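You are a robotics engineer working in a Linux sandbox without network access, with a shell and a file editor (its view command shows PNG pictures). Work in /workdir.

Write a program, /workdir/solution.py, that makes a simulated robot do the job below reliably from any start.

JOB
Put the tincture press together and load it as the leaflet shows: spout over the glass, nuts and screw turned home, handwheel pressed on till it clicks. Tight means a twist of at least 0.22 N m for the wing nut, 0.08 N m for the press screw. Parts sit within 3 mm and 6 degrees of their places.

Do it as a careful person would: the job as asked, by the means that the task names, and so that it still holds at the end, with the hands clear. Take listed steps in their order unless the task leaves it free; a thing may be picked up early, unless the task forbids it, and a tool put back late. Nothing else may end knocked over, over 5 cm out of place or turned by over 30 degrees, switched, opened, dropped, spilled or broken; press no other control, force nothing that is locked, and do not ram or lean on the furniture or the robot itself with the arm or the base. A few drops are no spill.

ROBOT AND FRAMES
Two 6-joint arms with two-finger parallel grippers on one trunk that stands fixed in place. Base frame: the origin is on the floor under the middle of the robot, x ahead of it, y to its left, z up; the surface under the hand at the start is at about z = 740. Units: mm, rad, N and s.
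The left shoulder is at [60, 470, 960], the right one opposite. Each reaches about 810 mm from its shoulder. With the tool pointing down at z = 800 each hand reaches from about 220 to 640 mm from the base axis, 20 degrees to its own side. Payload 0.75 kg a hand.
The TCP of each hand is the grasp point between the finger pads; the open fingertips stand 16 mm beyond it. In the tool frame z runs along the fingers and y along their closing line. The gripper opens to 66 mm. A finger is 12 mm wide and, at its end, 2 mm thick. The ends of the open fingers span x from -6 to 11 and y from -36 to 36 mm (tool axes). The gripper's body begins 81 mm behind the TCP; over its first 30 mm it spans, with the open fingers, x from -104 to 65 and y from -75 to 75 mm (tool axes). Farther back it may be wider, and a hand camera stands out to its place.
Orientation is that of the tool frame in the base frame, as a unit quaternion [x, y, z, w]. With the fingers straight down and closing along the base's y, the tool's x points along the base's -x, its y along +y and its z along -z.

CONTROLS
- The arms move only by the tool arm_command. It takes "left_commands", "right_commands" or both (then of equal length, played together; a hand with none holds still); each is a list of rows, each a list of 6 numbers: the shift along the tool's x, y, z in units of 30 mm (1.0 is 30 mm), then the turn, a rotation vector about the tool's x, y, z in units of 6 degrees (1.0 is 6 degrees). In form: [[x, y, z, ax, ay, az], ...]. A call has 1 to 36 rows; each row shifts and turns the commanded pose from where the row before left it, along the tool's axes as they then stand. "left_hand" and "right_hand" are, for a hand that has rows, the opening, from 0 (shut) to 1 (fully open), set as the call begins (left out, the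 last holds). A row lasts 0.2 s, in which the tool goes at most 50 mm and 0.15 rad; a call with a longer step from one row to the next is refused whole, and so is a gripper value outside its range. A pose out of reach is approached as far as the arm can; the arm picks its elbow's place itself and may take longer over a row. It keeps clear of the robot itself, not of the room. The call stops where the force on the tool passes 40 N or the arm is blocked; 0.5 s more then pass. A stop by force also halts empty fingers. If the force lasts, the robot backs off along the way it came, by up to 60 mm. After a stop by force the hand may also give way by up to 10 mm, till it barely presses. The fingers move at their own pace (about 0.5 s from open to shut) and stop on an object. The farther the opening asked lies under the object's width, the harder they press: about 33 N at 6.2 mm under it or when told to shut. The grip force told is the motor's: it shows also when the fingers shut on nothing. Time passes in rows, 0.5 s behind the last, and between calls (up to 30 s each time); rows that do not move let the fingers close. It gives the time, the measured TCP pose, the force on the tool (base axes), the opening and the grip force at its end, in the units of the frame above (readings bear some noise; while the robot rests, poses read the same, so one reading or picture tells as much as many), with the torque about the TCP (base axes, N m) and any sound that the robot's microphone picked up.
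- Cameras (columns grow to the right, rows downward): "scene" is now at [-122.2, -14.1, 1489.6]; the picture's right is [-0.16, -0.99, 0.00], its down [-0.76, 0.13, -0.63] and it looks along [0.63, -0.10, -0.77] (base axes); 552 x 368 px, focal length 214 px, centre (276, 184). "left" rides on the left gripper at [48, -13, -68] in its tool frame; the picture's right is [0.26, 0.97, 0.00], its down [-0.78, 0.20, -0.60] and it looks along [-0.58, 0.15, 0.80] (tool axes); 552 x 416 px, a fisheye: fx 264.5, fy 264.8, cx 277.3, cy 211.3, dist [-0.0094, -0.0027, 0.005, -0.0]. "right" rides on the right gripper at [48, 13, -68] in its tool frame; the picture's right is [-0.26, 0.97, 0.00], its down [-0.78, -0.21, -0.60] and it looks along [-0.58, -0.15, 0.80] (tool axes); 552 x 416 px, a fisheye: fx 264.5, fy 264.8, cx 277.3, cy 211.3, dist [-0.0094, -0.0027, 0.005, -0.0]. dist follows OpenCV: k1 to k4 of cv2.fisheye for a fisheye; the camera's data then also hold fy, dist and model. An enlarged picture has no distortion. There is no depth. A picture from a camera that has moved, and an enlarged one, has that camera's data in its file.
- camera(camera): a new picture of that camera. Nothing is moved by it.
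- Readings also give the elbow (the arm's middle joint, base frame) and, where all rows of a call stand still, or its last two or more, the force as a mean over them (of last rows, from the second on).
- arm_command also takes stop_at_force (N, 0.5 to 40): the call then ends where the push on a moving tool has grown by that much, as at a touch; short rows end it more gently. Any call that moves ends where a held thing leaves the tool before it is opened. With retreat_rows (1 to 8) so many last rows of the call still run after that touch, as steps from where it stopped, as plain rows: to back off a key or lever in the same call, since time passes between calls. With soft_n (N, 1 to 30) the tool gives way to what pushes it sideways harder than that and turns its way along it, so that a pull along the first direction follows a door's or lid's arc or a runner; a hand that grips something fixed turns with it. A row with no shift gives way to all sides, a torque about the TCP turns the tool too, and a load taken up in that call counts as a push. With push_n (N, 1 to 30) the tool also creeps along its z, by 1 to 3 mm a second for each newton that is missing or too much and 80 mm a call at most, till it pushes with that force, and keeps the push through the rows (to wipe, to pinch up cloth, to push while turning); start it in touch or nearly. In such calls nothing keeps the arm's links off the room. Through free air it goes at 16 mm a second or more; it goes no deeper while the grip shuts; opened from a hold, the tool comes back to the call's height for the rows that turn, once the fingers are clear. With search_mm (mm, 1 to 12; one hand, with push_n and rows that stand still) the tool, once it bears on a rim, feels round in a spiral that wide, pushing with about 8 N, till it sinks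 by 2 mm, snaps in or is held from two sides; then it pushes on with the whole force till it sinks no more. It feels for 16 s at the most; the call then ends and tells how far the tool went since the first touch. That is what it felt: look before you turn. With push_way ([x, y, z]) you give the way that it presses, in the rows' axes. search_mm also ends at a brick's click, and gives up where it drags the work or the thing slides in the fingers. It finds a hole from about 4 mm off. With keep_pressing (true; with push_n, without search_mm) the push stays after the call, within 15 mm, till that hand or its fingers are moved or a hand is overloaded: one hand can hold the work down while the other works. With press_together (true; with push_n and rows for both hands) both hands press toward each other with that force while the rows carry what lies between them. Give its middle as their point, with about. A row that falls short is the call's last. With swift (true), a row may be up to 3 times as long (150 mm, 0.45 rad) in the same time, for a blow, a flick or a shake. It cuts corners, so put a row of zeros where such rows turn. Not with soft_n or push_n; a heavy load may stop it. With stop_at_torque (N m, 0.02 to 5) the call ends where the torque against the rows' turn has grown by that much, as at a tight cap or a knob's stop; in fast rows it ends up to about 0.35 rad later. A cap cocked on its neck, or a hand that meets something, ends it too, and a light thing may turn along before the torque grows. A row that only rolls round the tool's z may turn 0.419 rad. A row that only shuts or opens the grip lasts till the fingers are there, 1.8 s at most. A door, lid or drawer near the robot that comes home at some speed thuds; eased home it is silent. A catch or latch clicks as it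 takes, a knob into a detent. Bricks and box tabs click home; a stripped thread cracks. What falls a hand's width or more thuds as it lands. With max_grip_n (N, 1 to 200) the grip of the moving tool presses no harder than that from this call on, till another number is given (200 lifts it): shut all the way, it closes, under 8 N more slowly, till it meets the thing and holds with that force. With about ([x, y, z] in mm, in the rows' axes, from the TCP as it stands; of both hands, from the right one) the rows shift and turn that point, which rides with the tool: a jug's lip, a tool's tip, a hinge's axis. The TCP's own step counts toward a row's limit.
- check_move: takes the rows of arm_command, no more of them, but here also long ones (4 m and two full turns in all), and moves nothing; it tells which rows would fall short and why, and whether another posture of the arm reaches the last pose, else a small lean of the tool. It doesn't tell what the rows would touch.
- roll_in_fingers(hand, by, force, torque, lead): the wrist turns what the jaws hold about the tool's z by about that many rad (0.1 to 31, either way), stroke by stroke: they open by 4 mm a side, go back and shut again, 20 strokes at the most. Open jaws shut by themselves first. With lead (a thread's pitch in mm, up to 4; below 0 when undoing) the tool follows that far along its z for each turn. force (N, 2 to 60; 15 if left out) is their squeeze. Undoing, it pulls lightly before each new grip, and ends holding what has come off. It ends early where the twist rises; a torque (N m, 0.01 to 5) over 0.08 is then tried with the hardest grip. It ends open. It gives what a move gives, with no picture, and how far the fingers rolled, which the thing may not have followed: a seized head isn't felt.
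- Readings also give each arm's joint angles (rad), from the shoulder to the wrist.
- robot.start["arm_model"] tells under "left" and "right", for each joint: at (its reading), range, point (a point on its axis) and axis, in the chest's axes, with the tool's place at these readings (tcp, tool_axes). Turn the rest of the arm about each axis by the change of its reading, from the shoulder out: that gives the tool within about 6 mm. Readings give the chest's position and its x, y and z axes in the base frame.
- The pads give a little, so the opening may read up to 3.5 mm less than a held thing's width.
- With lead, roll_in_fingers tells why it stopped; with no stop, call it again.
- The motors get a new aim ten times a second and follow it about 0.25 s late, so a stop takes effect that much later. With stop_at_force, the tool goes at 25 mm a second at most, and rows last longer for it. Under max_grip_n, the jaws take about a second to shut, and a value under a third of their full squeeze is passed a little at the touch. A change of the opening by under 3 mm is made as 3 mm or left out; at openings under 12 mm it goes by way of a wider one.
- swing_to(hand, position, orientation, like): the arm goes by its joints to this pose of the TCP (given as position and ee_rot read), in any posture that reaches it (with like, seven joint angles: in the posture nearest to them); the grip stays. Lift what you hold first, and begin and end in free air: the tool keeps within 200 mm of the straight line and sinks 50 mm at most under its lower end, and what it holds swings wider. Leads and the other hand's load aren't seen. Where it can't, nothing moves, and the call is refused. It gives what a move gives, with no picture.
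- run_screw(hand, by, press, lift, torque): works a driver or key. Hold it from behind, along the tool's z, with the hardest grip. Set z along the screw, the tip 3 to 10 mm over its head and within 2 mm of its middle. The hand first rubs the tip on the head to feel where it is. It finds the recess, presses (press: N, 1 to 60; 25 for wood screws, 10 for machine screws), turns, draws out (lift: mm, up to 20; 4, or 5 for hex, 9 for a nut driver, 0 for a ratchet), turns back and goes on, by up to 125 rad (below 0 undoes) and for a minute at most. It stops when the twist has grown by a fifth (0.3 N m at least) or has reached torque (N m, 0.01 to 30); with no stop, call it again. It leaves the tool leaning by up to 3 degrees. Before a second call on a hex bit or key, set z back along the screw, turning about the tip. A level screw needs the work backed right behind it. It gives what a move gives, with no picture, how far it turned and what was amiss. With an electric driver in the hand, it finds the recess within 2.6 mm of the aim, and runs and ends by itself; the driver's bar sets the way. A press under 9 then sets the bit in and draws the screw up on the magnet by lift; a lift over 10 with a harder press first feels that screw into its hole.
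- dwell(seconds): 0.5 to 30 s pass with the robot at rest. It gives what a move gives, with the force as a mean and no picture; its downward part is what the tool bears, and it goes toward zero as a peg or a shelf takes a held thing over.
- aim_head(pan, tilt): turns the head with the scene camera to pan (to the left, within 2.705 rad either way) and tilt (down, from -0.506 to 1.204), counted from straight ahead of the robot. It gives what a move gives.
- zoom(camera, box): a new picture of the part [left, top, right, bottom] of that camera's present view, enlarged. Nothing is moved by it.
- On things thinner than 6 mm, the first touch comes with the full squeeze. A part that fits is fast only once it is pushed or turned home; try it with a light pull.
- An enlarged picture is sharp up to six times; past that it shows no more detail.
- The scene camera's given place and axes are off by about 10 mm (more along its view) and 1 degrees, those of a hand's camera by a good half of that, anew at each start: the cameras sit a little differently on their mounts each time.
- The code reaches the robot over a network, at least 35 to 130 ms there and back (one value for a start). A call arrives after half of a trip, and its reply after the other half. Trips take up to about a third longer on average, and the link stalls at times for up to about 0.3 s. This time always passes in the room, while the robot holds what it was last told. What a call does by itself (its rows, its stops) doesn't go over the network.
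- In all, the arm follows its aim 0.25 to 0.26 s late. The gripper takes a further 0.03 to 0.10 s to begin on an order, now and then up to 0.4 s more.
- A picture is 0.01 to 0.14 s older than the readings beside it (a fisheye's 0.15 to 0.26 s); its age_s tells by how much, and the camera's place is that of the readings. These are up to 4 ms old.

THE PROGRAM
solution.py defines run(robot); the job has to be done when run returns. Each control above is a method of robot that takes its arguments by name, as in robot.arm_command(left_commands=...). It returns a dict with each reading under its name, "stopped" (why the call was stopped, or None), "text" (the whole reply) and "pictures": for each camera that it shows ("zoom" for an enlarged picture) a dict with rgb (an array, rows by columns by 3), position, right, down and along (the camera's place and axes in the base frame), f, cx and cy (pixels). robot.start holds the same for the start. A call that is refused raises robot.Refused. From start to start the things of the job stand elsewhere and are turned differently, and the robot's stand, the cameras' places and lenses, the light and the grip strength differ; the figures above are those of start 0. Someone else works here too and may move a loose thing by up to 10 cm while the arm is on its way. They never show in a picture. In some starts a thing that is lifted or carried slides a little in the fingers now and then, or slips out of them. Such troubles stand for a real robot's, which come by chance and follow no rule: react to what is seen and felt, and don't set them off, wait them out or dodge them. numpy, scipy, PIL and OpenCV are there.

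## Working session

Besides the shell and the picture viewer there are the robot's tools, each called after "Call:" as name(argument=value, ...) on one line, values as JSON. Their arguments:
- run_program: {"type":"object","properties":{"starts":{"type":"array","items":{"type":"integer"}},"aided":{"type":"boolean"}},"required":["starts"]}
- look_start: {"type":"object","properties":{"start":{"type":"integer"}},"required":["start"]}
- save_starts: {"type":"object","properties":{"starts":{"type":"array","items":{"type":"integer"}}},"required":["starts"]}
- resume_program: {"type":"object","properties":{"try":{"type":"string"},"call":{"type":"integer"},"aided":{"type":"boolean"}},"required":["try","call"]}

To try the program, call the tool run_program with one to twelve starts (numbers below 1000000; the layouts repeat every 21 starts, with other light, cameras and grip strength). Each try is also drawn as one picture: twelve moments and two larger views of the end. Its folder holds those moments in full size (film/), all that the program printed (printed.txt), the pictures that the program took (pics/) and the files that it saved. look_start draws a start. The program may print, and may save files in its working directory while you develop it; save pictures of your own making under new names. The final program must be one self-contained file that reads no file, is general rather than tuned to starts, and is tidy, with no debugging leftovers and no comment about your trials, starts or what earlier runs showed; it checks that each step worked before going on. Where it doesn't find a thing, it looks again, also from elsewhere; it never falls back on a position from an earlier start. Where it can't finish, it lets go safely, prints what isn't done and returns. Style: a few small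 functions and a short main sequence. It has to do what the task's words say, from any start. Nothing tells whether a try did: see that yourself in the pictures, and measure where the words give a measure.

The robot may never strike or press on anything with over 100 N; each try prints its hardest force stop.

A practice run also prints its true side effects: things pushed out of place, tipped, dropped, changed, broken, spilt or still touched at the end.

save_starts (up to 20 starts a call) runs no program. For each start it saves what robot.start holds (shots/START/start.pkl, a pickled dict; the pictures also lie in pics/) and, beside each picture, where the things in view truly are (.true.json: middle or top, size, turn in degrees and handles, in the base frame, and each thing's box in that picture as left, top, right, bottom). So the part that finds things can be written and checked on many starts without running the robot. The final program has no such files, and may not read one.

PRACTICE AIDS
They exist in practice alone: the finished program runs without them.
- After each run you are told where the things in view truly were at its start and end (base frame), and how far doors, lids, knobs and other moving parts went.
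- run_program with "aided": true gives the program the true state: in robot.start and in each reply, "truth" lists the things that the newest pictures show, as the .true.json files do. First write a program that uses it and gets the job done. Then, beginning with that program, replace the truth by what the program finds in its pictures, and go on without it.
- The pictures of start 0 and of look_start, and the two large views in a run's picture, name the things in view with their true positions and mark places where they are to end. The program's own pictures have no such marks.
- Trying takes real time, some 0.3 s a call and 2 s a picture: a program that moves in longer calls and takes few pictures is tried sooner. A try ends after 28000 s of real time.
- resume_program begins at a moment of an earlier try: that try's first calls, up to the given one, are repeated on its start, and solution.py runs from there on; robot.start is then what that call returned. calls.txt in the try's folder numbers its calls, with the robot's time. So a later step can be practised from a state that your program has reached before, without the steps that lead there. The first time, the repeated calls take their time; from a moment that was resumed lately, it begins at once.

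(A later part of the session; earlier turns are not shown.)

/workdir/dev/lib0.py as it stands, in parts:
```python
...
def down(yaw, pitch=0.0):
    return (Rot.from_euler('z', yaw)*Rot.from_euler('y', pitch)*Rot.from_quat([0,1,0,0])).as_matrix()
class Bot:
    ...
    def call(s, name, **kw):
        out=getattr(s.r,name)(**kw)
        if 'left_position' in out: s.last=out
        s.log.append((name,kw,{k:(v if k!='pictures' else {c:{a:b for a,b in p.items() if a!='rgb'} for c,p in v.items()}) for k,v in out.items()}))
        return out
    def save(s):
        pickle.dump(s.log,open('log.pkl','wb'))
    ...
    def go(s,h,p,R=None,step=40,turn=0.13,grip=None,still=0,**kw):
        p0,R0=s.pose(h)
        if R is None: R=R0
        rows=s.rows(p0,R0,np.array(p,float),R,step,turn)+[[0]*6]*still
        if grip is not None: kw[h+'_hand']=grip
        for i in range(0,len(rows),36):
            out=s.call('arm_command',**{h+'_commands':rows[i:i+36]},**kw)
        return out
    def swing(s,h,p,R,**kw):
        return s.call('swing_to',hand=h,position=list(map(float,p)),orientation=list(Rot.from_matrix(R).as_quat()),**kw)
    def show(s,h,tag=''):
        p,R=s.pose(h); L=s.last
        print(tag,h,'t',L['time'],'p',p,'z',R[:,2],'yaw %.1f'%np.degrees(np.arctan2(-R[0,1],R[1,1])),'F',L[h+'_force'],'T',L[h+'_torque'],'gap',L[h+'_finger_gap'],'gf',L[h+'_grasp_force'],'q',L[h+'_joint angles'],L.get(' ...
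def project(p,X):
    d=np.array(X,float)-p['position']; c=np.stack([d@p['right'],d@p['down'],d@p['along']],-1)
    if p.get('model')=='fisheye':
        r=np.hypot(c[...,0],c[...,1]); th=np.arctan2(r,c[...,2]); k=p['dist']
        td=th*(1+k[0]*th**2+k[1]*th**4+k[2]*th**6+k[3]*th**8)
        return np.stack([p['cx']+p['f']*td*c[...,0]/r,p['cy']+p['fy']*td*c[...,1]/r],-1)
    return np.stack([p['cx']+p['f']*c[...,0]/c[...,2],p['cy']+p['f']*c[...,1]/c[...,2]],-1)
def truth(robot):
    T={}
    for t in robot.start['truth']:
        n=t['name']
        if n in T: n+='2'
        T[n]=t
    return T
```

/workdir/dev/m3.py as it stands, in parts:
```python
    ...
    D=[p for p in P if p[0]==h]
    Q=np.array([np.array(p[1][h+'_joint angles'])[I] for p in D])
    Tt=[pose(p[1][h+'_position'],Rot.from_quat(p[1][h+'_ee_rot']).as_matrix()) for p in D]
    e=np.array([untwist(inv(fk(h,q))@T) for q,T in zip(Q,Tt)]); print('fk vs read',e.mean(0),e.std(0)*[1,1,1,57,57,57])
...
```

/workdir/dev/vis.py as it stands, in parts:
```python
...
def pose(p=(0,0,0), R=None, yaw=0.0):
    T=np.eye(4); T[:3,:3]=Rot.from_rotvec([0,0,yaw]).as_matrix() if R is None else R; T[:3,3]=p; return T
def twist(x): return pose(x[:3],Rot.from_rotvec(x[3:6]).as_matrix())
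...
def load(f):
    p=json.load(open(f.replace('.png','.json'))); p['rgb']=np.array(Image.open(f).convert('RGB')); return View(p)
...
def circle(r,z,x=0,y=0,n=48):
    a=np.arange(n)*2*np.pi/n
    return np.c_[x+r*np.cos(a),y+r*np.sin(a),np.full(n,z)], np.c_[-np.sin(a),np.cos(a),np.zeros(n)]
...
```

Call:
run_program(starts=[6,7,8], aided=true)

```text
start 6: the program ran to its end; ended at 150 s after 148 calls; force stops 0; side effects: none; picture: runs/008_start6/film.png
truly, at the start (base frame, mm): tincture press base middle [516.0, 40.0, 844.0], turned -93.0 degrees; dram glass middle [267.0, 266.0, 762.0], turned -172.0 degrees; spouted drip pan middle [299.0, 113.0, 749.0], turned -96.0 degrees; grooved drain disc middle [531.0, 258.0, 745.0], turned 154.0 degrees; perforated sleeve middle [465.0, 472.0, 772.0], turned 39.0 degrees; muslin herb bundle middle [244.0, 432.0, 760.0], turned 99.0 degrees; black press plate middle [293.0, -83.0, 757.0], turned 113.0 degrees; green crossbar middle [570.0, -203.0, 751.0], turned 86.0 degrees; wing nut middle [222.0, 205.0, 748.0], turned -31.0 degrees; wing nut middle [205.0, -255.0, 748.0], turned -87.0 degrees; press screw middle [452.0, -149.0, 803.0], turned -86.0 degrees; red handwheel middle [413.0, -249.0, 750.0], turned 129.0 degrees; press screw holder middle [452.0, -149.0, 760.0], turned -86.0 degrees
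truly, at the end (base frame, mm): tincture press base middle [516.0, 40.0, 844.0], turned -93.0 degrees; dram glass middle [267.0, 266.0, 762.0], turned -172.0 degrees; spouted drip pan middle [299.0, 113.0, 749.0], turned -96.0 degrees; grooved drain disc middle [531.0, 258.0, 745.0], turned 154.0 degrees; perforated sleeve middle [465.0, 472.0, 772.0], turned 39.0 degrees; muslin herb bundle middle [244.0, 432.0, 760.0], turned 99.0 degrees; black press plate middle [293.0, -83.0, 757.0], turned 113.0 degrees; green crossbar middle [570.0, -203.0, 751.0], turned 86.0 degrees; wing nut middle [222.0, 205.0, 748.0], turned -31.0 degrees; wing nut middle [205.0, -255.0, 748.0], turned -87.0 degrees; press screw middle [452.0, -149.0, 803.0], turned -86.0 degrees; red handwheel middle [413.0, -249.0, 750.0], turned 129.0 degrees; press screw holder middle [452.0, -149.0, 760.0], turned -86.0 degrees
swing right t 3.1 p [ 397.8 -134.5  991.1] z [-0.02 -0.02 -1.  ] yaw -0.4 F [-5.6, -5.5, -1.2] T [-0.05, 0.02, -0.07] gap 65.9 gf 0.1 q [0.782, 0.438, 0.0, 1.183, 0.002, 1.545, 0.789] None
still right t 4.1 p [ 398.6 -133.5  991.5] z [-0.02 -0.01 -1.  ] yaw -0.5 F [-5.5, -5.8, -1.9] T [-0.04, -0.03, -0.08] gap 65.9 gf 0.0 q [0.782, 0.442, 0.0, 1.178, 0.002, 1.543, 0.789] None
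still right t 5.1 p [ 398.7 -133.3  991.5] z [-0.01 -0.01 -1.  ] yaw -0.5 F [-6.4, -5.9, -1.9] T [-0.01, -0.08, -0.14] gap 65.9 gf 0.1 q [0.782, 0.442, 0.0, 1.178, 0.002, 1.543, 0.789] None

start 7: the program ran to its end; ended at 147 s after 148 calls; force stops 0; side effects: none; picture: runs/008_start7/film.png
truly, at the start (base frame, mm): tincture press base middle [535.0, 136.0, 844.0], turned -91.0 degrees; dram glass middle [321.0, 313.0, 762.0], turned -74.0 degrees; spouted drip pan middle [602.0, 427.0, 749.0], turned 101.0 degrees; grooved drain disc middle [314.0, 219.0, 745.0], turned 161.0 degrees; perforated sleeve middle [437.0, 414.0, 772.0], turned 74.0 degrees; muslin herb bundle middle [473.0, 505.0, 760.0], turned 91.0 degrees; black press plate middle [405.0, -101.0, 757.0], turned -179.0 degrees; green crossbar middle [483.0, -35.0, 751.0], turned 1.0 degrees; wing nut middle [331.0, -40.0, 748.0], turned -81.0 degrees; wing nut middle [335.0, 110.0, 748.0], turned 166.0 degrees; press screw middle [627.0, -110.0, 803.0], turned -88.0 degrees; red handwheel middle [354.0, -239.0, 750.0], turned -32.0 degrees
truly, at the end (base frame, mm): tincture press base middle [535.0, 136.0, 844.0], turned -91.0 degrees; dram glass middle [321.0, 313.0, 762.0], turned -74.0 degrees; spouted drip pan middle [602.0, 427.0, 749.0], turned 101.0 degrees; grooved drain disc middle [314.0, 219.0, 745.0], turned 161.0 degrees; perforated sleeve middle [437.0, 414.0, 772.0], turned 74.0 degrees; muslin herb bundle middle [473.0, 505.0, 760.0], turned 91.0 degrees; black press plate middle [405.0, -101.0, 757.0], turned -179.0 degrees; green crossbar middle [483.0, -35.0, 751.0], turned 1.0 degrees; wing nut middle [331.0, -40.0, 748.0], turned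 -81.0 degrees; wing nut middle [335.0, 110.0, 748.0], turned 166.0 degrees; press screw middle [627.0, -110.0, 803.0], turned -88.0 degrees; red handwheel middle [354.0, -239.0, 750.0], turned -32.0 degrees; press screw holder middle [627.0, -111.0, 760.0], turned -88.0 degrees
swing right t 2.9 p [ 401.7 -131.1  983.3] z [-0.03 -0.03 -1.  ] yaw -0.4 F [7.9, 7.0, 0.8] T [-0.03, 0.04, -0.06] gap 66.0 gf 0.0 q [0.782, 0.471, 0.0, 1.155, 0.0, 1.552, 0.789] None
still right t 3.9 p [ 401.5 -131.2  983.1] z [-0.03 -0.03 -1.  ] yaw -0.4 F [6.8, 8.3, 1.3] T [-0.13, 0.02, -0.07] gap 66.0 gf 0.0 q [0.782, 0.471, 0.0, 1.159, 0.0, 1.55, 0.789] None
still right t 4.8 p [ 401.4 -131.2  983.1] z [-0.03 -0.03 -1.  ] yaw -0.3 F [7.1, 7.6, 1.4] T [-0.06, 0.06, -0.11] gap 66.0 gf 0.0 q [0.782, 0.469, 0.0, 1.159, 0.0, 1.55, 0.789] None

start 8: the program ran to its end; ended at 151 s after 148 calls; force stops 0; side effects: none; picture: runs/008_start8/film.png
truly, at the start (base frame, mm): tincture press base middle [604.0, 2.0, 844.0], turned 101.0 degrees; dram glass middle [375.0, 311.0, 762.0], turned -168.0 degrees; spouted drip pan middle [548.0, 227.0, 749.0], turned -96.0 degrees; grooved drain disc middle [437.0, 455.0, 745.0], turned 33.0 degrees; perforated sleeve middle [336.0, 218.0, 772.0], turned 114.0 degrees; muslin herb bundle middle [331.0, -37.0, 760.0], turned 160.0 degrees; black press plate middle [389.0, -186.0, 757.0], turned 155.0 degrees; green crossbar middle [664.0, -267.0, 751.0], turned 80.0 degrees; wing nut middle [454.0, 13.0, 748.0], turned 88.0 degrees; wing nut middle [420.0, -379.0, 748.0], turned 46.0 degrees; press screw middle [575.0, -289.0, 803.0], turned -122.0 degrees; red handwheel middle [281.0, -243.0, 750.0], turned -55.0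 degrees; press screw holder middle [575.0, -289.0, 760.0], turned -122.0 degrees
truly, at the end (base frame, mm): tincture press base middle [604.0, 2.0, 844.0], turned 101.0 degrees; dram glass middle [375.0, 311.0, 762.0], turned -168.0 degrees; spouted drip pan middle [548.0, 227.0, 749.0], turned -96.0 degrees; grooved drain disc middle [437.0, 455.0, 745.0], turned 33.0 degrees; perforated sleeve middle [336.0, 218.0, 772.0], turned 114.0 degrees; muslin herb bundle middle [331.0, -37.0, 760.0], turned 160.0 degrees; black press plate middle [389.0, -186.0, 757.0], turned 155.0 degrees; green crossbar middle [664.0, -267.0, 751.0], turned 80.0 degrees; wing nut middle [454.0, 13.0, 748.0], turned 88.0 degrees; wing nut middle [420.0, -379.0, 748.0], turned 46.0 degrees; press screw middle [575.0, -289.0, 803.0], turned -122.0 degrees; red handwheel middle [281.0, -243.0, 750.0], turned -55.0 degrees; press screw holder middle [575.0, -289.0, 760.0], turned -122.0 degrees
swing right t 3.2 p [ 396.7 -132.7  991.3] z [-0.02 -0.02 -1.  ] yaw -0.1 F [-5.6, -5.6, -1.2] T [0.02, -0.01, -0.06] gap 66.0 gf 0.0 q [0.787, 0.44, 0.0, 1.182, 0.0, 1.545, 0.787] None
still right t 4.2 p [ 397.2 -132.1  991.8] z [-0.01 -0.02 -1.  ] yaw -0.1 F [-5.9, -6.0, -2.4] T [0.02, -0.06, -0.06] gap 66.0 gf 0.1 q [0.787, 0.442, 0.0, 1.176, 0.0, 1.545, 0.787] None
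still right t 5.2 p [ 397.3 -132.   991.9] z [-0.01 -0.02 -1.  ] yaw -0.1 F [-5.5, -5.5, -2.8] T [0.02, -0.05, -0.06] gap 66.0 gf 0.1 q [0.787, 0.442, 0.0, 1.176, 0.0, 1.545, 0.787] None
```

```bash
cd /workdir; ls runs
```

```text
002_start0
003_start6
004_start15
005_start6
006_start6
007_start6
008_start6
008_start7
008_start8
```

```bash
cd /workdir/dev; cat > kin.py <<'EOF'
from vis import *
UP,BEND,FORE,TOOL=305.86,0.1960,300.0,199.75
SIDE={'left':-1,'right':1}
def Rz(a): c,s=np.cos(a),np.sin(a); return np.array([[c,-s,0],[s,c,0],[0,0,1.]])
def Ry(a): c,s=np.cos(a),np.sin(a); return np.array([[c,0,s],[0,1.,0],[-s,0,c]])
def fk(h,q):
    s=SIDE[h]; A=Rz(s*q[0]); F=A@Ry(q[1]+q[2]); R=F@Rz(s*q[3])@Ry(q[4])@Rz(s*q[5])
    return pose(np.array([60,-470*s,960.])+UP*(A@Ry(q[1]+BEND))[:,2]+FORE*F[:,2]+TOOL*R[:,2],R)
def ik(h,T):
    s=SIDE[h]; w=T[:3,3]-TOOL*T[:3,2]-[60,-470*s,960]; d=np.linalg.norm(w); a=np.arctan2(w[1],w[0])
    e=np.arccos(np.clip((d*d-UP*UP-FORE*FORE)/(2*UP*FORE),-1,1))
    u=np.arccos(w[2]/d)-np.arctan2(FORE*np.sin(e),UP+FORE*np.cos(e))
    M=(Rz(a)@Ry(u+e)).T@T[:3,:3]
    return np.array([s*a,u-BEND,e+BEND,s*np.arctan2(M[1,2],M[0,2]),np.arccos(M[2,2]),s*np.arctan2(M[2,1],-M[2,0])])
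def rd(r,h): return pose(r[h+'_position'],Rot.from_quat(r[h+'_ee_rot']).as_matrix())
def rq(r,h): return np.array(r[h+'_joint angles'])[[0,1,3,4,5,6]]
def plot(series,out,W=1500,H=160):
    ims=[]
    for name,ys in series:
        im=np.full((H,W,3),255,np.uint8); lo=min(np.min(y) for y in ys); hi=max(np.max(y) for y in ys)+1e-9
        for y,c in zip(ys,[(200,0,0),(0,0,200),(0,150,0),(0,0,0),(200,0,200),(0,170,170)]):
            P=np.c_[np.linspace(5,W-5,len(y)),H-8-(np.array(y)-lo)/(hi-lo)*(H-16)].astype(np.int32)
            cv2.polylines(im,[P],False,c,1,cv2.LINE_AA)
            if len(y)<300:
                for p in P: cv2.circle(im,tuple(p.tolist()),2,c,-1)
        cv2.putText(im,'%s [%.3f %.3f]'%(name,lo,hi),(5,14),0,0.5,(0,0,0)); im[-1]=0; ims.append(im)
    Image.fromarray(np.vstack(ims)).save(out)
EOF
cat > m4.py <<'EOF'
from kin import *
h='right'
for st in (6,7,8):
    log=pickle.load(open(f'../runs/008_start{st}/log.pkl','rb'))
    C=pose(log[1][1]['position'],Rot.from_quat(log[1][1]['orientation']).as_matrix())
    Qc=[];Qr=[];Q2=[];E=[];F=[]
    for n,kw,o in log[2:]:
        for r in kw['right_commands']: C=C@twist(np.array(r)*([30]*3+[np.radians(6)]*3))
        Qc.append(ik(h,C));Qr.append(ik(h,rd(o,h)));Q2.append(rq(o,h));E.append(rd(o,h)[:3,3]-C[:3,3]);F.append(o['right_force'])
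    Qc,Qr,Q2,E=map(np.array,(Qc,Qr,Q2,E))
    print('ik vs joints',(Qr-Q2).mean(0)*1000,(Qr-Q2).std(0)*1000)
    print('err min',(Qr-Qc).min(0)*1000,'max',(Qr-Qc).max(0)*1000)
    if st==6: plot([('q%d'%i,[Qc[:,i],Qr[:,i]]) for i in range(6)]+[('E',E.T),('F',np.array(F).T)],'../pics/a.png')
EOF
python3 m4.py
```

```text
ik vs joints [-0.01 -0.34  0.42 -0.75 -0.62  1.14] [0.68 0.92 1.46 0.79 1.38 0.89]
err min [ -7.72   1.69  -7.9   -8.73 -10.69 -12.52] max [ 7.14 36.75 27.1   6.64 15.58 11.69]
ik vs joints [ 0.19 -0.44  0.55 -0.66 -0.86  0.8 ] [0.67 0.95 1.29 0.98 1.23 0.82]
err min [ -8.93   3.56  -8.71  -7.93 -13.42 -11.05] max [ 8.21 35.84 28.57  7.26 13.61 11.28]
ik vs joints [ 0.22 -0.46  0.51 -0.33 -0.8   0.85] [0.68 0.92 1.46 0.92 1.38 1.03]
err min [-9.46  4.17 -4.77 -7.63 -9.74 -9.66] max [ 8.3  36.95 27.19  9.37 10.21 10.83]
```

View /workdir/pics/a.png

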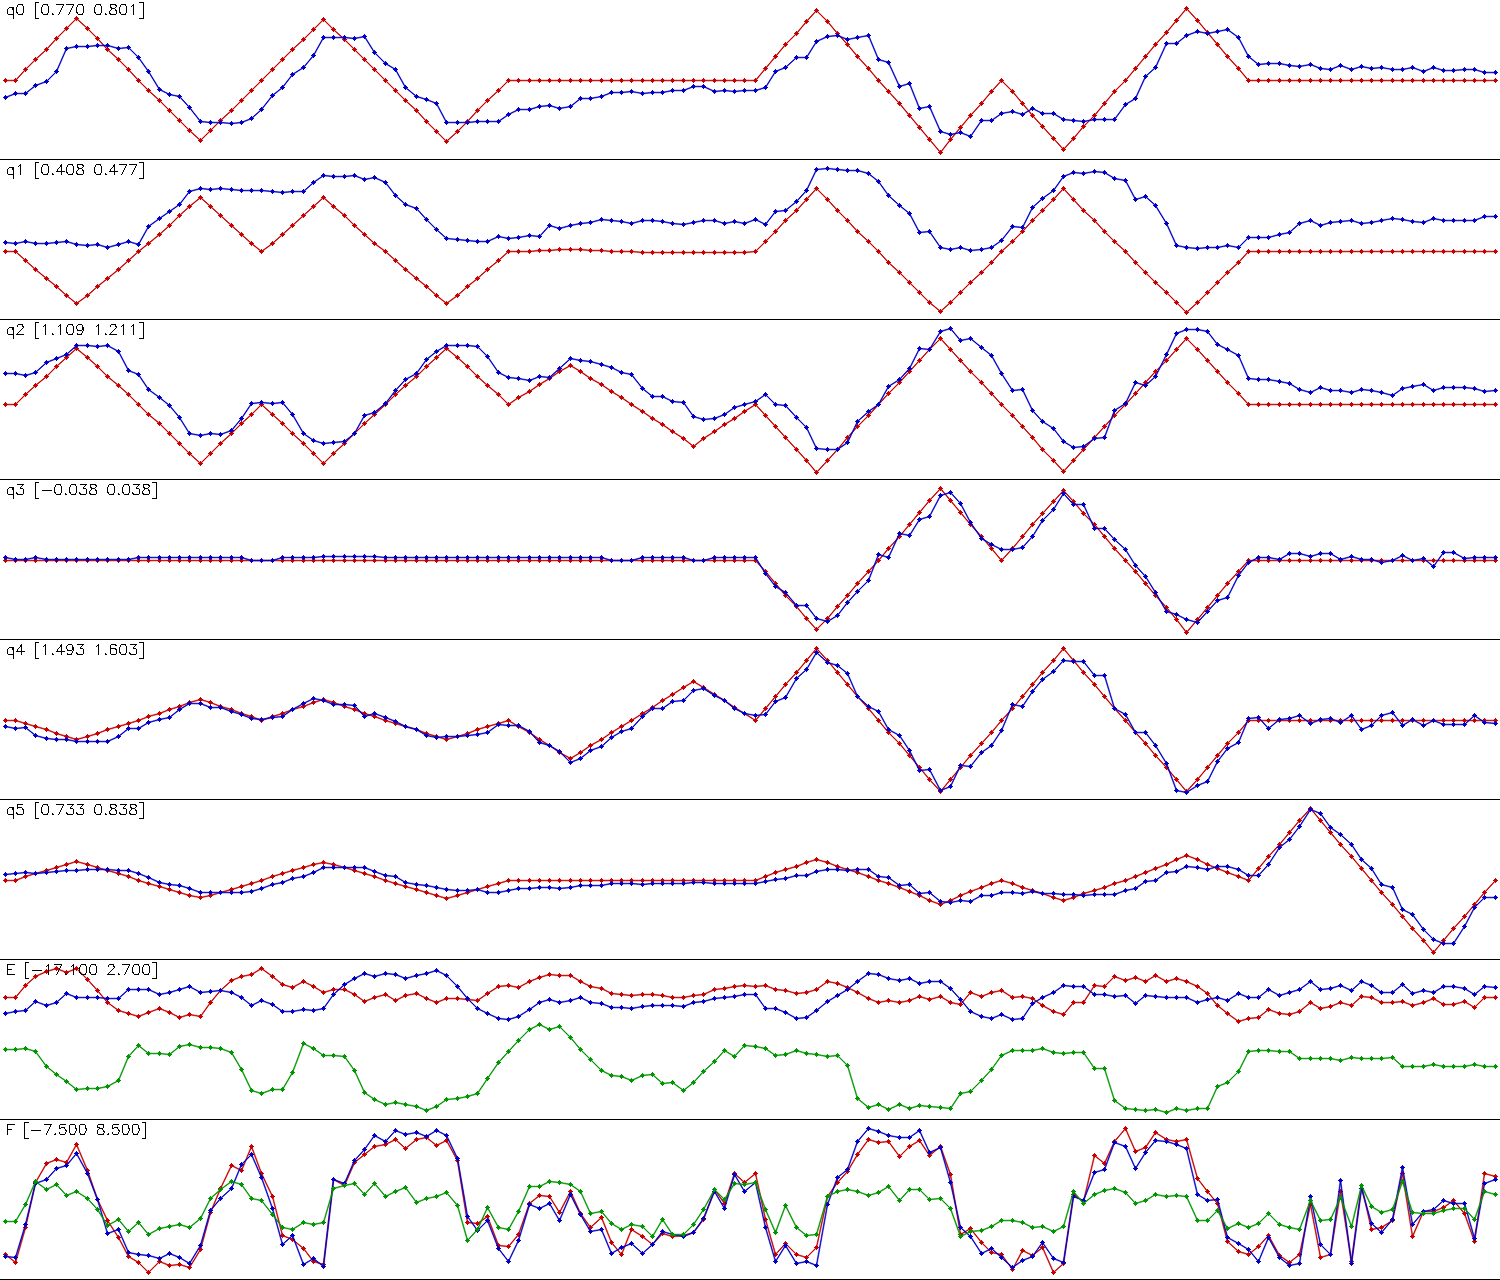

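```bash
cd /workdir/dev; cat >> m4.py <<'EOF'
    if st==6:
        for i in list(range(48,62))+list(range(122,146)): print(i,np.round((Q2[i]-Qc[i])*1000),np.round((Qr[i]-Qc[i])*1000),E[i],F[i],log[i+2][2]['right_torque'],log[i+2][2]['time'])
        print(log[-1][2]['text'][-400:])
EOF
python3 m4.py
```

```text
ik vs joints [-0.01 -0.34  0.42 -0.75 -0.62  1.14] [0.68 0.92 1.46 0.79 1.38 0.89]
err min [ -7.72   1.69  -7.9   -8.73 -10.69 -12.52] max [ 7.14 36.75 27.1   6.64 15.58 11.69]
48 [-6. 10. 18.  2. -0. -6.] [-7. 11. 16.  1. -1. -7.] [  0.1  -4.2 -10.3] [-4.6, -4.9, -2.6] [0.1, -0.06, 0.08] 52.2
49 [-7.  6. 18.  2. -3. -8.] [-7.  7. 19.  1. -4. -8.] [ 0.3 -4.4 -8.8] [-4.7, -6.3, -2.8] [0.04, -0.07, 0.1] 53.2
50 [-7.  8. 13.  2.  2. -7.] [-6.  7. 14.  1.  1. -6.] [ 0.  -4.  -7.3] [-3.3, -4.0, -0.8] [-0.01, 0.05, 0.13] 54.2
51 [-7.  8.  9.  2. -0. -7.] [-6.  7.  7.  1.  1. -6.] [ 0.9 -3.  -5.7] [0.1, 0.0, 2.0] [-0.11, 0.08, 0.11] 55.1
52 [-7.  8.  4.  2. -1. -7.] [-6.  7.  6.  1. -3. -6.] [ 1.4 -2.1 -5. ] [1.0, -0.4, 2.0] [-0.1, 0.11, 0.07] 56.1
53 [-5. 11.  0.  2.  1. -7.] [-6. 12.  1.  1.  0. -6.] [ 1.8 -1.6 -5.8] [0.9, 0.1, 2.6] [-0.08, 0.05, 0.06] 57.1
54 [-5. 12. -0.  2.  3. -7.] [-6. 10.  2.  1.  1. -6.] [ 1.7 -2.1 -5.4] [-0.9, -1.8, 2.5] [-0.08, 0.08, 0.07] 58.1
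55 [-5. 12.  2.  2. -1. -7.] [-6. 11.  5.  1. -3. -6.] [ 1.7 -1.8 -6.8] [1.5, 1.1, 2.2] [-0.05, 0.09, 0.09] 59.1
56 [-3. 12.  7.  2. -6. -5.] [-4. 13.  8.  1. -5. -4.] [ 0.9 -1.4 -8.5] [-1.0, -1.1, 1.5] [0.04, -0.03, 0.08] 60.1
57 [-3. 14. 11.  2. -4. -5.] [-4. 13. 11.  1. -4. -4.] [ 0.2 -2.1 -9.9] [-2.6, -3.0, -1.0] [0.04, -0.05, 0.1] 61.1
58 [-3. 15. 16.  2. -8. -5.] [-4. 15. 14.  1. -5. -4.] [ -0.1  -2.2 -11.4] [-1.4, -2.8, -0.8] [0.04, -0.04, 0.07] 62.1
59 [-3. 15. 17.  2. -4. -3.] [-3. 15. 17. -0. -3. -3.] [ -0.8  -2.7 -12.1] [-4.2, -5.4, -2.1] [0.05, -0.05, 0.1] 63.1
60 [-3. 15. 16.  2. -4. -3.] [-3. 14. 18. -0. -4. -3.] [ -0.9  -2.7 -12.2] [-5.5, -4.8, -2.8] [0.07, -0.08, 0.07] 64.1
61 [-3. 15. 19.  2. -5. -3.] [-2. 13. 21. -0. -6. -2.] [ -1.1  -2.8 -12.8] [-2.8, -4.3, -2.2] [0.07, -0.05, 0.06] 65.4
122 [ 4.  6. 18.  2.  2. -7.] [ 3.  7. 18.  2.  2. -5.] [-4.1 -1.4 -8.7] [-4.7, -6.3, -2.1] [0.01, -0.05, 0.0] 126.4
123 [ 4.  6. 18.  2. -5. -5.] [ 3.  7. 18.  2. -6. -6.] [-3.  -0.2 -8.6] [-3.4, -3.7, -1.0] [0.07, 0.02, 0.1] 127.4
124 [ 4.  8. 18.  2.  0. -6.] [ 4.  8. 16.  0.  1. -3.] [-3.6 -1.1 -8.8] [-5.7, -5.9, -2.2] [0.11, -0.04, 0.08] 128.3
125 [ 4.  8. 16.  3.  0. -5.] [ 3.  9. 15.  3.  1. -6.] [-3.7 -0.6 -8.8] [-6.4, -6.8, -2.6] [0.01, -0.04, 0.08] 129.3
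126 [ 4. 13. 11.  3.  4. -3.] [ 3. 14. 11.  3.  4. -5.] [-3.3 -0.3 -9.8] [-5.6, -6.6, -2.8] [0.1, -0.03, 0.13] 130.3
127 [ 4. 15. 11.  3. -3. -4.] [ 3. 15.  9.  2. -2. -1.] [-2.   0.9 -9.8] [0.0, 0.9, 0.5] [-0.08, 0.06, 0.08] 131.3
128 [ 4. 15.  9.  3.  2.  5.] [ 3. 13. 12.  3.  1.  5.] [-2.9 -0.2 -9.7] [-5.9, -4.4, -1.8] [0.12, -0.06, 0.0] 132.3
129 [ 4. 15.  9.  2.  2.  4.] [ 2. 14. 10.  3.  1.  3.] [-2.6 -0.1 -9.7] [-5.5, -5.6, -1.7] [0.12, -0.02, -0.09] 133.3
130 [ 4. 15.  9.  2. -2.  5.] [ 3. 15. 10.  0. -2.  7.] [ -2.    0.3 -10. ] [1.5, 2.7, 0.8] [-0.05, 0.02, -0.08] 134.3
131 [ 2. 15.  7.  2.  4.  9.] [ 2. 15.  8.  2.  4.  9.] [-2.4 -0.4 -9.6] [-6.3, -6.6, -2.4] [0.13, -0.03, -0.07] 135.3
132 [ 2. 15.  7.  2. -5.  5.] [ 3. 14. 10.  0. -7.  6.] [-1.2  0.8 -9.7] [2.1, 1.8, 2.1] [-0.05, 0.1, -0.11] 136.3
133 [ 2. 15.  7.  2. -3.  9.] [ 2. 14. 10.  0. -4.  8.] [-1.4  0.3 -9.7] [-2.8, -2.1, -0.2] [0.09, -0.04, -0.06] 137.3
134 [ 2. 15.  7.  0.  4.  5.] [ 3. 15.  8. -1.  3.  6.] [-2.1 -0.6 -9.7] [-2.6, -3.1, -0.9] [0.09, -0.01, -0.09] 138.3
135 [ 2. 15.  7.  0.  4. 12.] [ 2. 16.  6. -0.  6. 12.] [-2.1 -0.6 -9.6] [-1.8, -1.7, -0.6] [0.01, -0.06, -0.05] 139.5
136 [ 2. 15. 12.  3. -5.  4.] [ 2. 15. 12.  3. -4.  4.] [ -1.9   0.4 -10.8] [3.5, 4.1, 2.6] [-0.03, 0.09, -0.11] 140.5
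137 [ 2. 15. 11.  2.  2.  7.] [ 3. 15. 13. -0.  1. 10.] [ -2.5  -0.8 -10.9] [-3.5, -2.2, -0.9] [0.1, -0.04, -0.08] 141.5
138 [ 2. 15. 11.  2. -2.  7.] [ 2. 14. 14.  1. -4.  8.] [ -2.   -0.4 -10.9] [-0.8, -0.8, -1.0] [-0.08, 0.05, -0.05] 142.5
139 [ 2. 15. 11. -2. -2.  9.] [ 3. 16. 10. -3. -1.  9.] [ -1.5  -0.6 -10.6] [-0.8, -0.5, -1.0] [0.0, 0.0, -0.07] 143.7
140 [ 2. 15. 11.  3. -2. -4.] [ 2. 15. 12.  4. -3. -2.] [ -2.3   0.2 -10.8] [-0.3, 0.4, -0.7] [-0.05, -0.04, 0.1] 144.7
141 [  2.  15.  11.   3.  -2. -12.] [  2.  15.  12.   4.  -3. -11.] [ -2.3   0.2 -10.8] [0.4, 0.1, -0.4] [-0.02, -0.03, 0.08] 145.7
142 [ 2. 15. 11.  2. -3. -7.] [ 2. 15. 12.  1. -3. -8.] [ -1.9  -0.1 -10.9] [-1.0, 0.1, -0.4] [-0.01, -0.07, 0.08] 146.7
143 [ 2. 15. 11.  2.  4. -5.] [ 2. 15. 12.  1.  3. -2.] [ -2.7  -0.9 -10.6] [-4.1, -3.8, -1.7] [0.06, -0.03, 0.07] 147.7
144 [ 2. 15. 11.  2. -3. -6.] [ 2. 17.  9.  1. -2. -4.] [ -1.4   0.1 -10.8] [3.5, 2.3, 1.5] [-0.07, 0.08, 0.09] 148.7
145 [  2.  15.  12.   2.  -3. -14.] [  2.  17.  10.   1.  -2. -13.] [ -1.4   0.  -10.9] [3.1, 2.8, 1.1] [-0.06, 0.1, 0.05] 149.7
orce: [3.1, 2.8, 1.1]
right_torque: [-0.06, 0.1, 0.05]
right_finger_gap: 65.9
right_grasp_force: 0.0
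right_joint angles: [0.787, 0.452, 0.0, 1.169, 0.002, 1.545, 0.771]
right_elbow: [190.0, -338.9, 1203.9]
right joints allow a turn about the tool's z of: [2.269, -3.84]
chest position: [-0.0, -0.1, 960.0]
chest axes: [[1.0, 0.0, 0.0], [0.0, 1.0, 0.0], [0.0, 0.0, 1.0]]
head pan, tilt: [0.168, 0.953]
ik vs joints [ 0.19 -0.44  0.55 -0.66 -0.86  0.8 ] [0.67 0.95 1.29 0.98 1.23 0.82]
err min [ -8.93   3.56  -8.71  -7.93 -13.42 -11.05] max [ 8.21 35.84 28.57  7.26 13.61 11.28]
ik vs joints [ 0.22 -0.46  0.51 -0.33 -0.8   0.85] [0.68 0.92 1.46 0.92 1.38 1.03]
err min [-9.46  4.17 -4.77 -7.63 -9.74 -9.66] max [ 8.3  36.95 27.19  9.37 10.21 10.83]
```

```bash
cd /workdir/dev; cat > m5.py <<'EOF'
from kin import *
def levers(h,q):
    s=SIDE[h]; T=fk(h,q); r=np.array([np.cos(s*q[0]),np.sin(s*q[0]),0])
    return np.array([np.sin(q[1]+BEND),np.sin(q[1]+q[2]),T[:3,2]@r])
rows=[]
for run in ('007_start6','005_start6'):
    log=pickle.load(open(f'../runs/{run}/log.pkl','rb'))
    C={};prev={}
    for n,kw,o in log:
        if n=='swing_to':
            h=kw['hand']; old=C.get(h); C[h]=pose(kw['position'],Rot.from_quat(kw['orientation']).as_matrix()); v=np.zeros(6)
            continue
        elif n=='arm_command':
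            h='left' if 'left_commands' in kw else 'right'; q0=ik(h,C[h]); 
            for r in kw[h+'_commands']:
                if any(r): q1=ik(h,C[h])
                C[h]=C[h]@twist(np.array(r)*([30]*3+[np.radians(6)]*3))
            v=ik(h,C[h])-q1; tot=ik(h,C[h])-q0
        else: continue
        q=rq(o,h); rows.append(np.r_[q-ik(h,C[h]),np.where(np.abs(tot)>0.04,np.sign(v),np.nan),levers(h,q),q])
A=np.array(rows); print(len(A))
for j in range(6):
    m=~np.isnan(A[:,6+j])&(np.abs(A[:,j])<0.1); a=A[m]; s=a[:,6+j]
    X=np.c_[s,np.ones(len(a))] if j in(0,3,4,5) else np.c_[s,s*a[:,12],np.ones(len(a)),a[:,12:15]]
    if not len(a): continue
    c=np.linalg.lstsq(X,a[:,j],rcond=None)[0]; print(j,len(a),c*1000,(a[:,j]-X@c).std()*1000)
    if j in (1,2):
        o=np.argsort(a[:,12]); 
        for sg in (1,-1): print(sg,[(round(x[12],2),int(x[j]*1000)) for x in a[o].tolist() if x[6+j]==sg][::2])
EOF
python3 m5.py
```

```text
123
0 11 [-20.27  15.85] 19.191329868555545
1 33 [ -6.92  -8.15  49.41   4.29 -47.96  -6.65] 21.04490666793264
1 [(-0.1, -3), (0.01, 7), (0.12, -6), (0.39, -2), (0.5, 5), (0.6, 25), (0.66, 3), (0.72, -65), (0.9, -20)]
-1 [(-0.36, 19), (-0.19, 7), (-0.09, 11), (0.07, 13), (0.35, 22), (0.39, -42), (0.43, 14), (0.72, 29)]
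2 46 [-10.8   -4.73  74.9    0.52 -64.72  -9.18] 12.178601527413313
1 [(-0.36, -5), (0.01, 1), (0.12, 8), (0.27, 77), (0.31, -3), (0.35, 16), (0.39, 1), (0.51, 7), (0.62, -1), (0.66, 3)]
-1 [(-0.35, 20), (-0.34, 19), (-0.02, 20), (0.04, 22), (0.07, 23), (0.19, 23), (0.3, 18), (0.37, 20), (0.43, 29), (0.51, 19), (0.59, 28), (0.72, 26), (0.74, 19)]
3 4 [-2.71 -1.52] 1.4140508731137382
4 43 [-5.48  0.84] 6.5458061431598065
5 16 [-16.35  12.09] 18.33901112837937
```

```bash
cd /workdir; cat > dev/e5.py <<'EOF'
DQ={'right':np.radians([0.35,0.1,0.04,-0.56,-1.35,4.45]),'left':np.radians([-1.29,0.04,-0.44,2.64,0.63,-1.55])}
def rdp(h,p,R):
    q=ik(h,pose(p,R))-DQ[h]-[0,0.012,0.011,0,0,0]; T=fk(h,q); return T[:3,3],T[:3,:3]
def run(robot):
    b=Bot(robot); T=truth(robot)
    h='right'
    b.swing('left',[250,500,1000],down(0))
    R=down(0.74,-0.4); P=np.array([539,-36,890.])
    a=rdp(h,P-R[:,2]*30-np.array([np.cos(.74),np.sin(.74),0])*50,R)
    b.swing(h,a[0]+[0,0,90],a[1]); b.go(h,*a)
    b.go(h,*rdp(h,P,R),step=10,still=2); b.show(h,'at')
    b.call('camera',camera=h)
    b.call('arm_command',right_commands=[[0]*6]*3,right_hand=0); b.show(h,'shut')
    for i in range(6):
        p,R=b.pose(h); b.go(h,p+[0,0,6],step=3,still=2); b.show(h,'up')
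    b.call('camera',camera='scene')
    p,R=b.pose(h); b.go(h,p+[0,0,-26],step=3,still=2); b.show(h,'dn')
    for i in range(6):
        p,R=b.pose(h); b.go(h,p+[-18,0,0],step=4,still=2); b.show(h,'drag')
        o=b.call('camera',camera=h); print([(t['centre'],t['yaw'],t['tilt']) for t in o['truth'] if 'base' in t['name']])
    b.call('arm_command',right_commands=[[0]*6]*3,right_hand=1)
    p,R=b.pose(h); b.go(h,p+[-20,-20,110])
    b.save()
EOF
(cat dev/lib0.py; sed 's/^from vis import.*//' dev/kin.py; grep -A0 "^def pose" dev/vis.py; sed -n '/^def pose/,/^inv/p' dev/vis.py; cat dev/e5.py) > solution.py; python3 -c "import solution"
```

```text
Traceback (most recent call last):
  File "<string>", line 1, in <module>
    import solution
  File "/workdir/solution.py", line 81
    def pose(p=(0,0,0), R=None, yaw=0.0):
    ^^^
IndentationError: expected an indented block after function definition on line 80
```

Call:
run_program(starts=[6], aided=true)

```text
start 6: the program crashed; ended at 0 s after 0 calls; force stops 0; side effects: none; picture: runs/009_start6/film.png
truly, at the start (base frame, mm): tincture press base middle [516.0, 40.0, 844.0], turned -93.0 degrees; dram glass middle [267.0, 266.0, 762.0], turned -172.0 degrees; spouted drip pan middle [299.0, 113.0, 749.0], turned -96.0 degrees; grooved drain disc middle [531.0, 258.0, 745.0], turned 154.0 degrees; perforated sleeve middle [465.0, 472.0, 772.0], turned 39.0 degrees; muslin herb bundle middle [244.0, 432.0, 760.0], turned 99.0 degrees; black press plate middle [293.0, -83.0, 757.0], turned 113.0 degrees; green crossbar middle [570.0, -203.0, 751.0], turned 86.0 degrees; wing nut middle [222.0, 205.0, 748.0], turned -31.0 degrees; wing nut middle [205.0, -255.0, 748.0], turned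 -87.0 degrees; press screw middle [452.0, -149.0, 803.0], turned -86.0 degrees; red handwheel middle [413.0, -249.0, 750.0], turned 129.0 degrees; press screw holder middle [452.0, -149.0, 760.0], turned -86.0 degrees
truly, at the end (base frame, mm): tincture press base middle [516.0, 40.0, 844.0], turned -93.0 degrees; dram glass middle [267.0, 266.0, 762.0], turned -172.0 degrees; spouted drip pan middle [299.0, 113.0, 749.0], turned -96.0 degrees; grooved drain disc middle [531.0, 258.0, 745.0], turned 154.0 degrees; perforated sleeve middle [465.0, 472.0, 772.0], turned 39.0 degrees; muslin herb bundle middle [244.0, 432.0, 760.0], turned 99.0 degrees; black press plate middle [293.0, -83.0, 757.0], turned 113.0 degrees; green crossbar middle [570.0, -203.0, 751.0], turned 86.0 degrees; wing nut middle [222.0, 205.0, 748.0], turned -31.0 degrees; wing nut middle [205.0, -255.0, 748.0], turned -87.0 degrees; press screw middle [452.0, -149.0, 803.0], turned -86.0 degrees; red handwheel middle [413.0, -249.0, 750.0], turned 129.0 degrees; press screw holder middle [452.0, -149.0, 760.0], turned -86.0 degrees
Traceback (most recent call last):
  File "solution.py", line 81
    def pose(p=(0,0,0), R=None, yaw=0.0):
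    ^^^
IndentationError: expected an indented block after function definition on line 80
```

```bash
cd /workdir; (cat dev/lib0.py; sed 's/^from vis import.*//' dev/kin.py; sed -n '/^def pose/,/^inv/p' dev/vis.py; cat dev/e5.py) > solution.py; python3 -c "import solution" && echo ok
```

```text
ok
```

Call:
run_program(starts=[6], aided=true)

```text
start 6: the program ran to its end; ended at 35 s after 28 calls; force stops 0; side effects: none; picture: runs/010_start6/film.png
truly, at the start (base frame, mm): tincture press base middle [516.0, 40.0, 844.0], turned -93.0 degrees; dram glass middle [267.0, 266.0, 762.0], turned -172.0 degrees; spouted drip pan middle [299.0, 113.0, 749.0], turned -96.0 degrees; grooved drain disc middle [531.0, 258.0, 745.0], turned 154.0 degrees; perforated sleeve middle [465.0, 472.0, 772.0], turned 39.0 degrees; muslin herb bundle middle [244.0, 432.0, 760.0], turned 99.0 degrees; black press plate middle [293.0, -83.0, 757.0], turned 113.0 degrees; green crossbar middle [570.0, -203.0, 751.0], turned 86.0 degrees; wing nut middle [222.0, 205.0, 748.0], turned -31.0 degrees; wing nut middle [205.0, -255.0, 748.0], turned -87.0 degrees; press screw middle [452.0, -149.0, 803.0], turned -86.0 degrees; red handwheel middle [413.0, -249.0, 750.0], turned 129.0 degrees; press screw holder middle [452.0, -149.0, 760.0], turned -86.0 degrees
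truly, at the end (base frame, mm): tincture press base middle [477.0, 13.0, 844.0], turned -116.0 degrees; dram glass middle [267.0, 266.0, 762.0], turned -172.0 degrees; spouted drip pan middle [299.0, 113.0, 749.0], turned -96.0 degrees; grooved drain disc middle [531.0, 258.0, 745.0], turned 154.0 degrees; perforated sleeve middle [465.0, 472.0, 772.0], turned 39.0 degrees; muslin herb bundle middle [244.0, 432.0, 760.0], turned 99.0 degrees; black press plate middle [293.0, -83.0, 757.0], turned 113.0 degrees; green crossbar middle [570.0, -203.0, 751.0], turned 86.0 degrees; wing nut middle [222.0, 205.0, 748.0], turned -31.0 degrees; wing nut middle [205.0, -255.0, 748.0], turned -87.0 degrees; press screw middle [452.0, -149.0, 803.0], turned -86.0 degrees; red handwheel middle [413.0, -249.0, 750.0], turned 129.0 degrees; press screw holder middle [452.0, -149.0, 760.0], turned -86.0 degrees
q [0.728, 0.878, 0.0, 0.771, 0.01, 1.105, -0.087] None
up right t 11.3 p [539.1 -40.8 897.2] z [ 0.27  0.25 -0.93] yaw 46.2 F [-8.1, -6.3, -8.2] T [0.23, -0.1, 0.01] gap 13.8 gf 32.9 q [0.728, 0.887, 0.0, 0.752, 0.012, 1.124, -0.087] None
up right t 12.7 p [538.4 -41.2 897.4] z [ 0.26  0.25 -0.93] yaw 46.3 F [-8.3, -7.1, -10.7] T [0.27, -0.08, 0.04] gap 13.8 gf 33.2 q [0.728, 0.894, 0.0, 0.737, 0.012, 1.143, -0.087] None
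up right t 14.1 p [535.9 -42.1 897.5] z [ 0.25  0.24 -0.94] yaw 46.2 F [-10.7, -9.7, -12.8] T [0.26, -0.02, 0.01] gap 13.8 gf 33.0 q [0.728, 0.899, 0.0, 0.721, 0.014, 1.173, -0.086] None
up right t 15.5 p [534.8 -42.8 897.8] z [ 0.24  0.23 -0.94] yaw 46.3 F [-10.8, -9.1, -15.3] T [0.29, -0.02, -0.03] gap 13.8 gf 33.2 q [0.73, 0.906, 0.0, 0.705, 0.014, 1.194, -0.086] None
up right t 16.9 p [532.2 -42.4 899.4] z [ 0.23  0.22 -0.95] yaw 46.6 F [-14.7, -12.4, -18.0] T [0.17, -0.02, -0.04] gap 13.8 gf 33.2 q [0.731, 0.911, 0.0, 0.688, 0.014, 1.222, -0.086] None
dn right t 19.8 p [538.5 -45.  897.6] z [ 0.25  0.23 -0.94] yaw 46.0 F [-1.8, -3.7, 4.3] T [-0.21, 0.49, 0.07] gap 13.8 gf 33.1 q [0.724, 0.899, 0.0, 0.723, 0.009, 1.171, -0.086] None
drag right t 21.8 p [537.3 -46.4 897.7] z [ 0.29  0.26 -0.92] yaw 45.1 F [20.0, 13.7, -1.4] T [0.14, 0.23, 0.08] gap 13.8 gf 32.9 q [0.726, 0.838, 0.0, 0.846, 0.002, 1.059, -0.068] None
[([515.0, 34.0, 844.0], -94.0, 0)]
drag right t 23.9 p [526.3 -53.2 897.8] z [ 0.29  0.25 -0.92] yaw 44.3 F [20.9, 11.9, -3.3] T [0.28, 0.12, 0.06] gap 13.8 gf 32.5 q [0.733, 0.778, 0.0, 0.958, -0.014, 1.012, -0.042] None
[([509.0, 29.0, 844.0], -97.0, 0)]
drag right t 26.0 p [512.3 -59.9 897.9] z [ 0.3   0.24 -0.92] yaw 43.7 F [20.1, 8.8, -2.1] T [0.22, 0.23, 0.07] gap 13.8 gf 33.0 q [0.744, 0.716, 0.0, 1.073, -0.028, 0.963, -0.014] None
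[([502.0, 24.0, 844.0], -102.0, 0)]
drag right t 28.1 p [498.5 -65.3 897.7] z [ 0.3   0.24 -0.92] yaw 43.0 F [19.2, 6.2, -1.5] T [0.28, 0.3, -0.02] gap 13.8 gf 33.1 q [0.757, 0.661, 0.0, 1.171, -0.042, 0.922, 0.019] None
[([494.0, 20.0, 844.0], -106.0, 0)]
drag right t 30.2 p [483.8 -69.  897.9] z [ 0.3   0.23 -0.93] yaw 42.4 F [18.4, 6.1, -2.5] T [0.23, 0.14, -0.15] gap 13.8 gf 32.7 q [0.773, 0.614, 0.0, 1.255, -0.058, 0.888, 0.052] None
[([486.0, 16.0, 844.0], -111.0, 0)]
drag right t 32.3 p [468.2 -72.  897.9] z [ 0.3   0.22 -0.93] yaw 42.4 F [18.3, 1.9, -3.7] T [0.3, 0.19, -0.13] gap 13.8 gf 32.5 q [0.792, 0.571, 0.0, 1.33, -0.073, 0.862, 0.084] None
[([477.0, 13.0, 844.0], -116.0, 0)]
```

```bash
cd /workdir; cut -c1-150 runs/010*/printed.txt | head -12
```

```text
at right t 7.0 p [538.2 -39.6 897. ] z [ 0.28  0.26 -0.93] yaw 46.3 F [-9.5, -8.8, -0.7] T [0.11, -0.06, 0.01] gap 65.9 gf 0.2 q [0.73, 0.878, 0.0, 0.
shut right t 8.5 p [539.3 -40.7 897. ] z [ 0.28  0.26 -0.92] yaw 46.2 F [-9.1, -8.7, -0.5] T [0.11, -0.06, 0.01] gap 13.8 gf 33.8 q [0.728, 0.878, 0.0
up right t 9.9 p [539.2 -40.8 897.1] z [ 0.28  0.26 -0.93] yaw 46.3 F [-4.8, -4.4, -3.5] T [0.14, -0.13, -0.01] gap 13.8 gf 33.0 q [0.728, 0.878, 0.0,
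up right t 11.3 p [539.1 -40.8 897.2] z [ 0.27  0.25 -0.93] yaw 46.2 F [-8.1, -6.3, -8.2] T [0.23, -0.1, 0.01] gap 13.8 gf 32.9 q [0.728, 0.887, 0.0, 
up right t 12.7 p [538.4 -41.2 897.4] z [ 0.26  0.25 -0.93] yaw 46.3 F [-8.3, -7.1, -10.7] T [0.27, -0.08, 0.04] gap 13.8 gf 33.2 q [0.728, 0.894, 0.0
up right t 14.1 p [535.9 -42.1 897.5] z [ 0.25  0.24 -0.94] yaw 46.2 F [-10.7, -9.7, -12.8] T [0.26, -0.02, 0.01] gap 13.8 gf 33.0 q [0.728, 0.899, 0.
up right t 15.5 p [534.8 -42.8 897.8] z [ 0.24  0.23 -0.94] yaw 46.3 F [-10.8, -9.1, -15.3] T [0.29, -0.02, -0.03] gap 13.8 gf 33.2 q [0.73, 0.906, 0.
up right t 16.9 p [532.2 -42.4 899.4] z [ 0.23  0.22 -0.95] yaw 46.6 F [-14.7, -12.4, -18.0] T [0.17, -0.02, -0.04] gap 13.8 gf 33.2 q [0.731, 0.911, 
dn right t 19.8 p [538.5 -45.  897.6] z [ 0.25  0.23 -0.94] yaw 46.0 F [-1.8, -3.7, 4.3] T [-0.21, 0.49, 0.07] gap 13.8 gf 33.1 q [0.724, 0.899, 0.0, 
drag right t 21.8 p [537.3 -46.4 897.7] z [ 0.29  0.26 -0.92] yaw 45.1 F [20.0, 13.7, -1.4] T [0.14, 0.23, 0.08] gap 13.8 gf 32.9 q [0.726, 0.838, 0.0
[([515.0, 34.0, 844.0], -94.0, 0)]
drag right t 23.9 p [526.3 -53.2 897.8] z [ 0.29  0.25 -0.92] yaw 44.3 F [20.9, 11.9, -3.3] T [0.28, 0.12, 0.06] gap 13.8 gf 32.5 q [0.733, 0.778, 0.0
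```

```bash
cd /workdir; cat > dev/e6.py <<'EOF'
DQ={'right':np.radians([0.35,0.1,0.04,-0.56,-1.35,4.45]),'left':np.radians([-1.29,0.04,-0.44,2.64,0.63,-1.55])}
def rdp(h,p,R):
    q=ik(h,pose(p,R))-DQ[h]-[0,0.012,0.011,0,0,0]; T=fk(h,q); return T[:3,3],T[:3,:3]
def run(robot):
    b=Bot(robot); T=truth(robot)
    b.swing('left',[250,450,1000],down(0)); b.swing('right',[250,-450,1000],down(0))
    def shot(h,c,w):
        p=b.call('camera',camera=h)['pictures'][h]
        u,v=project(p,c); b.call('zoom',camera=h,box=[max(0,u-w),max(0,v-w),min(552,u+w),min(416,v+w)])
    def view(h,P,yaw,c,w,pitch=0):
        p,R=b.pose(h); b.go(h,[p[0],p[1],max(p[2],960)])
        a=rdp(h,np.array(P,float),down(yaw,pitch)); b.swing(h,[a[0][0],a[0][1],max(960,P[2])],a[1]); b.go(h,*a,still=2); shot(h,c,w)
    view('right',[375,-165,830],0.2,[452,-149,815],130)      # screw
    view('right',[345,-260,785],0.15,[413,-249,750],60)      # wheel
    view('right',[290,-160,785],1.55,[293,-83,757],70)       # plate
    view('right',[500,-270,800],0.75,[570,-203,751],110)       # bar
    view('right',[265,-290,780],2.3,[205,-255,748],55)       # nut
    view('right',[430,-130,985],0.7,[539,-36,935],50,-0.4)       # stud
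    b.go('right',[380,-150,1020]); b.swing('right',[250,-450,1000],down(0))
    view('left',[330,330,800],-2.35,[267,266,762],70)       # glass
    view('left',[310,205,800],-1.7,[300,112,750],130)       # pan
    view('left',[280,195,780],2.97,[222,205,748],55)       # nut
    view('left',[380,440,830],0.3,[465,472,772],90)       # sleeve
    view('left',[330,420,800],3.0,[244,432,760],80)       # bundle
    view('left',[465,290,790],-0.45,[531,258,745],70)       # disc
    # the right gripper, seen by the left camera
    p,R=b.pose('left'); b.go('left',[400,300,960])
    b.swing('left',*rdp('left',np.array([330,150,1090.]),down(-1.57,-0.9)))
    for yaw,g in ((0,1),(1.57,1),(1.57,0),(0,0)):
        b.swing('right',*rdp('right',np.array([330,-170,980.]),down(yaw)))
        b.call('arm_command',right_commands=[[0]*6]*3,right_hand=g)
        shot('left',[330,-170,1070],90)
        b.call('zoom',camera='right',box=[126,40,426,340])
    b.save()
EOF
(cat dev/lib0.py; sed 's/^from vis import.*//' dev/kin.py; sed -n '/^def pose/,/^inv/p' dev/vis.py; cat dev/e6.py) > solution.py; python3 -c "import solution" && echo ok
```

```text
ok
```

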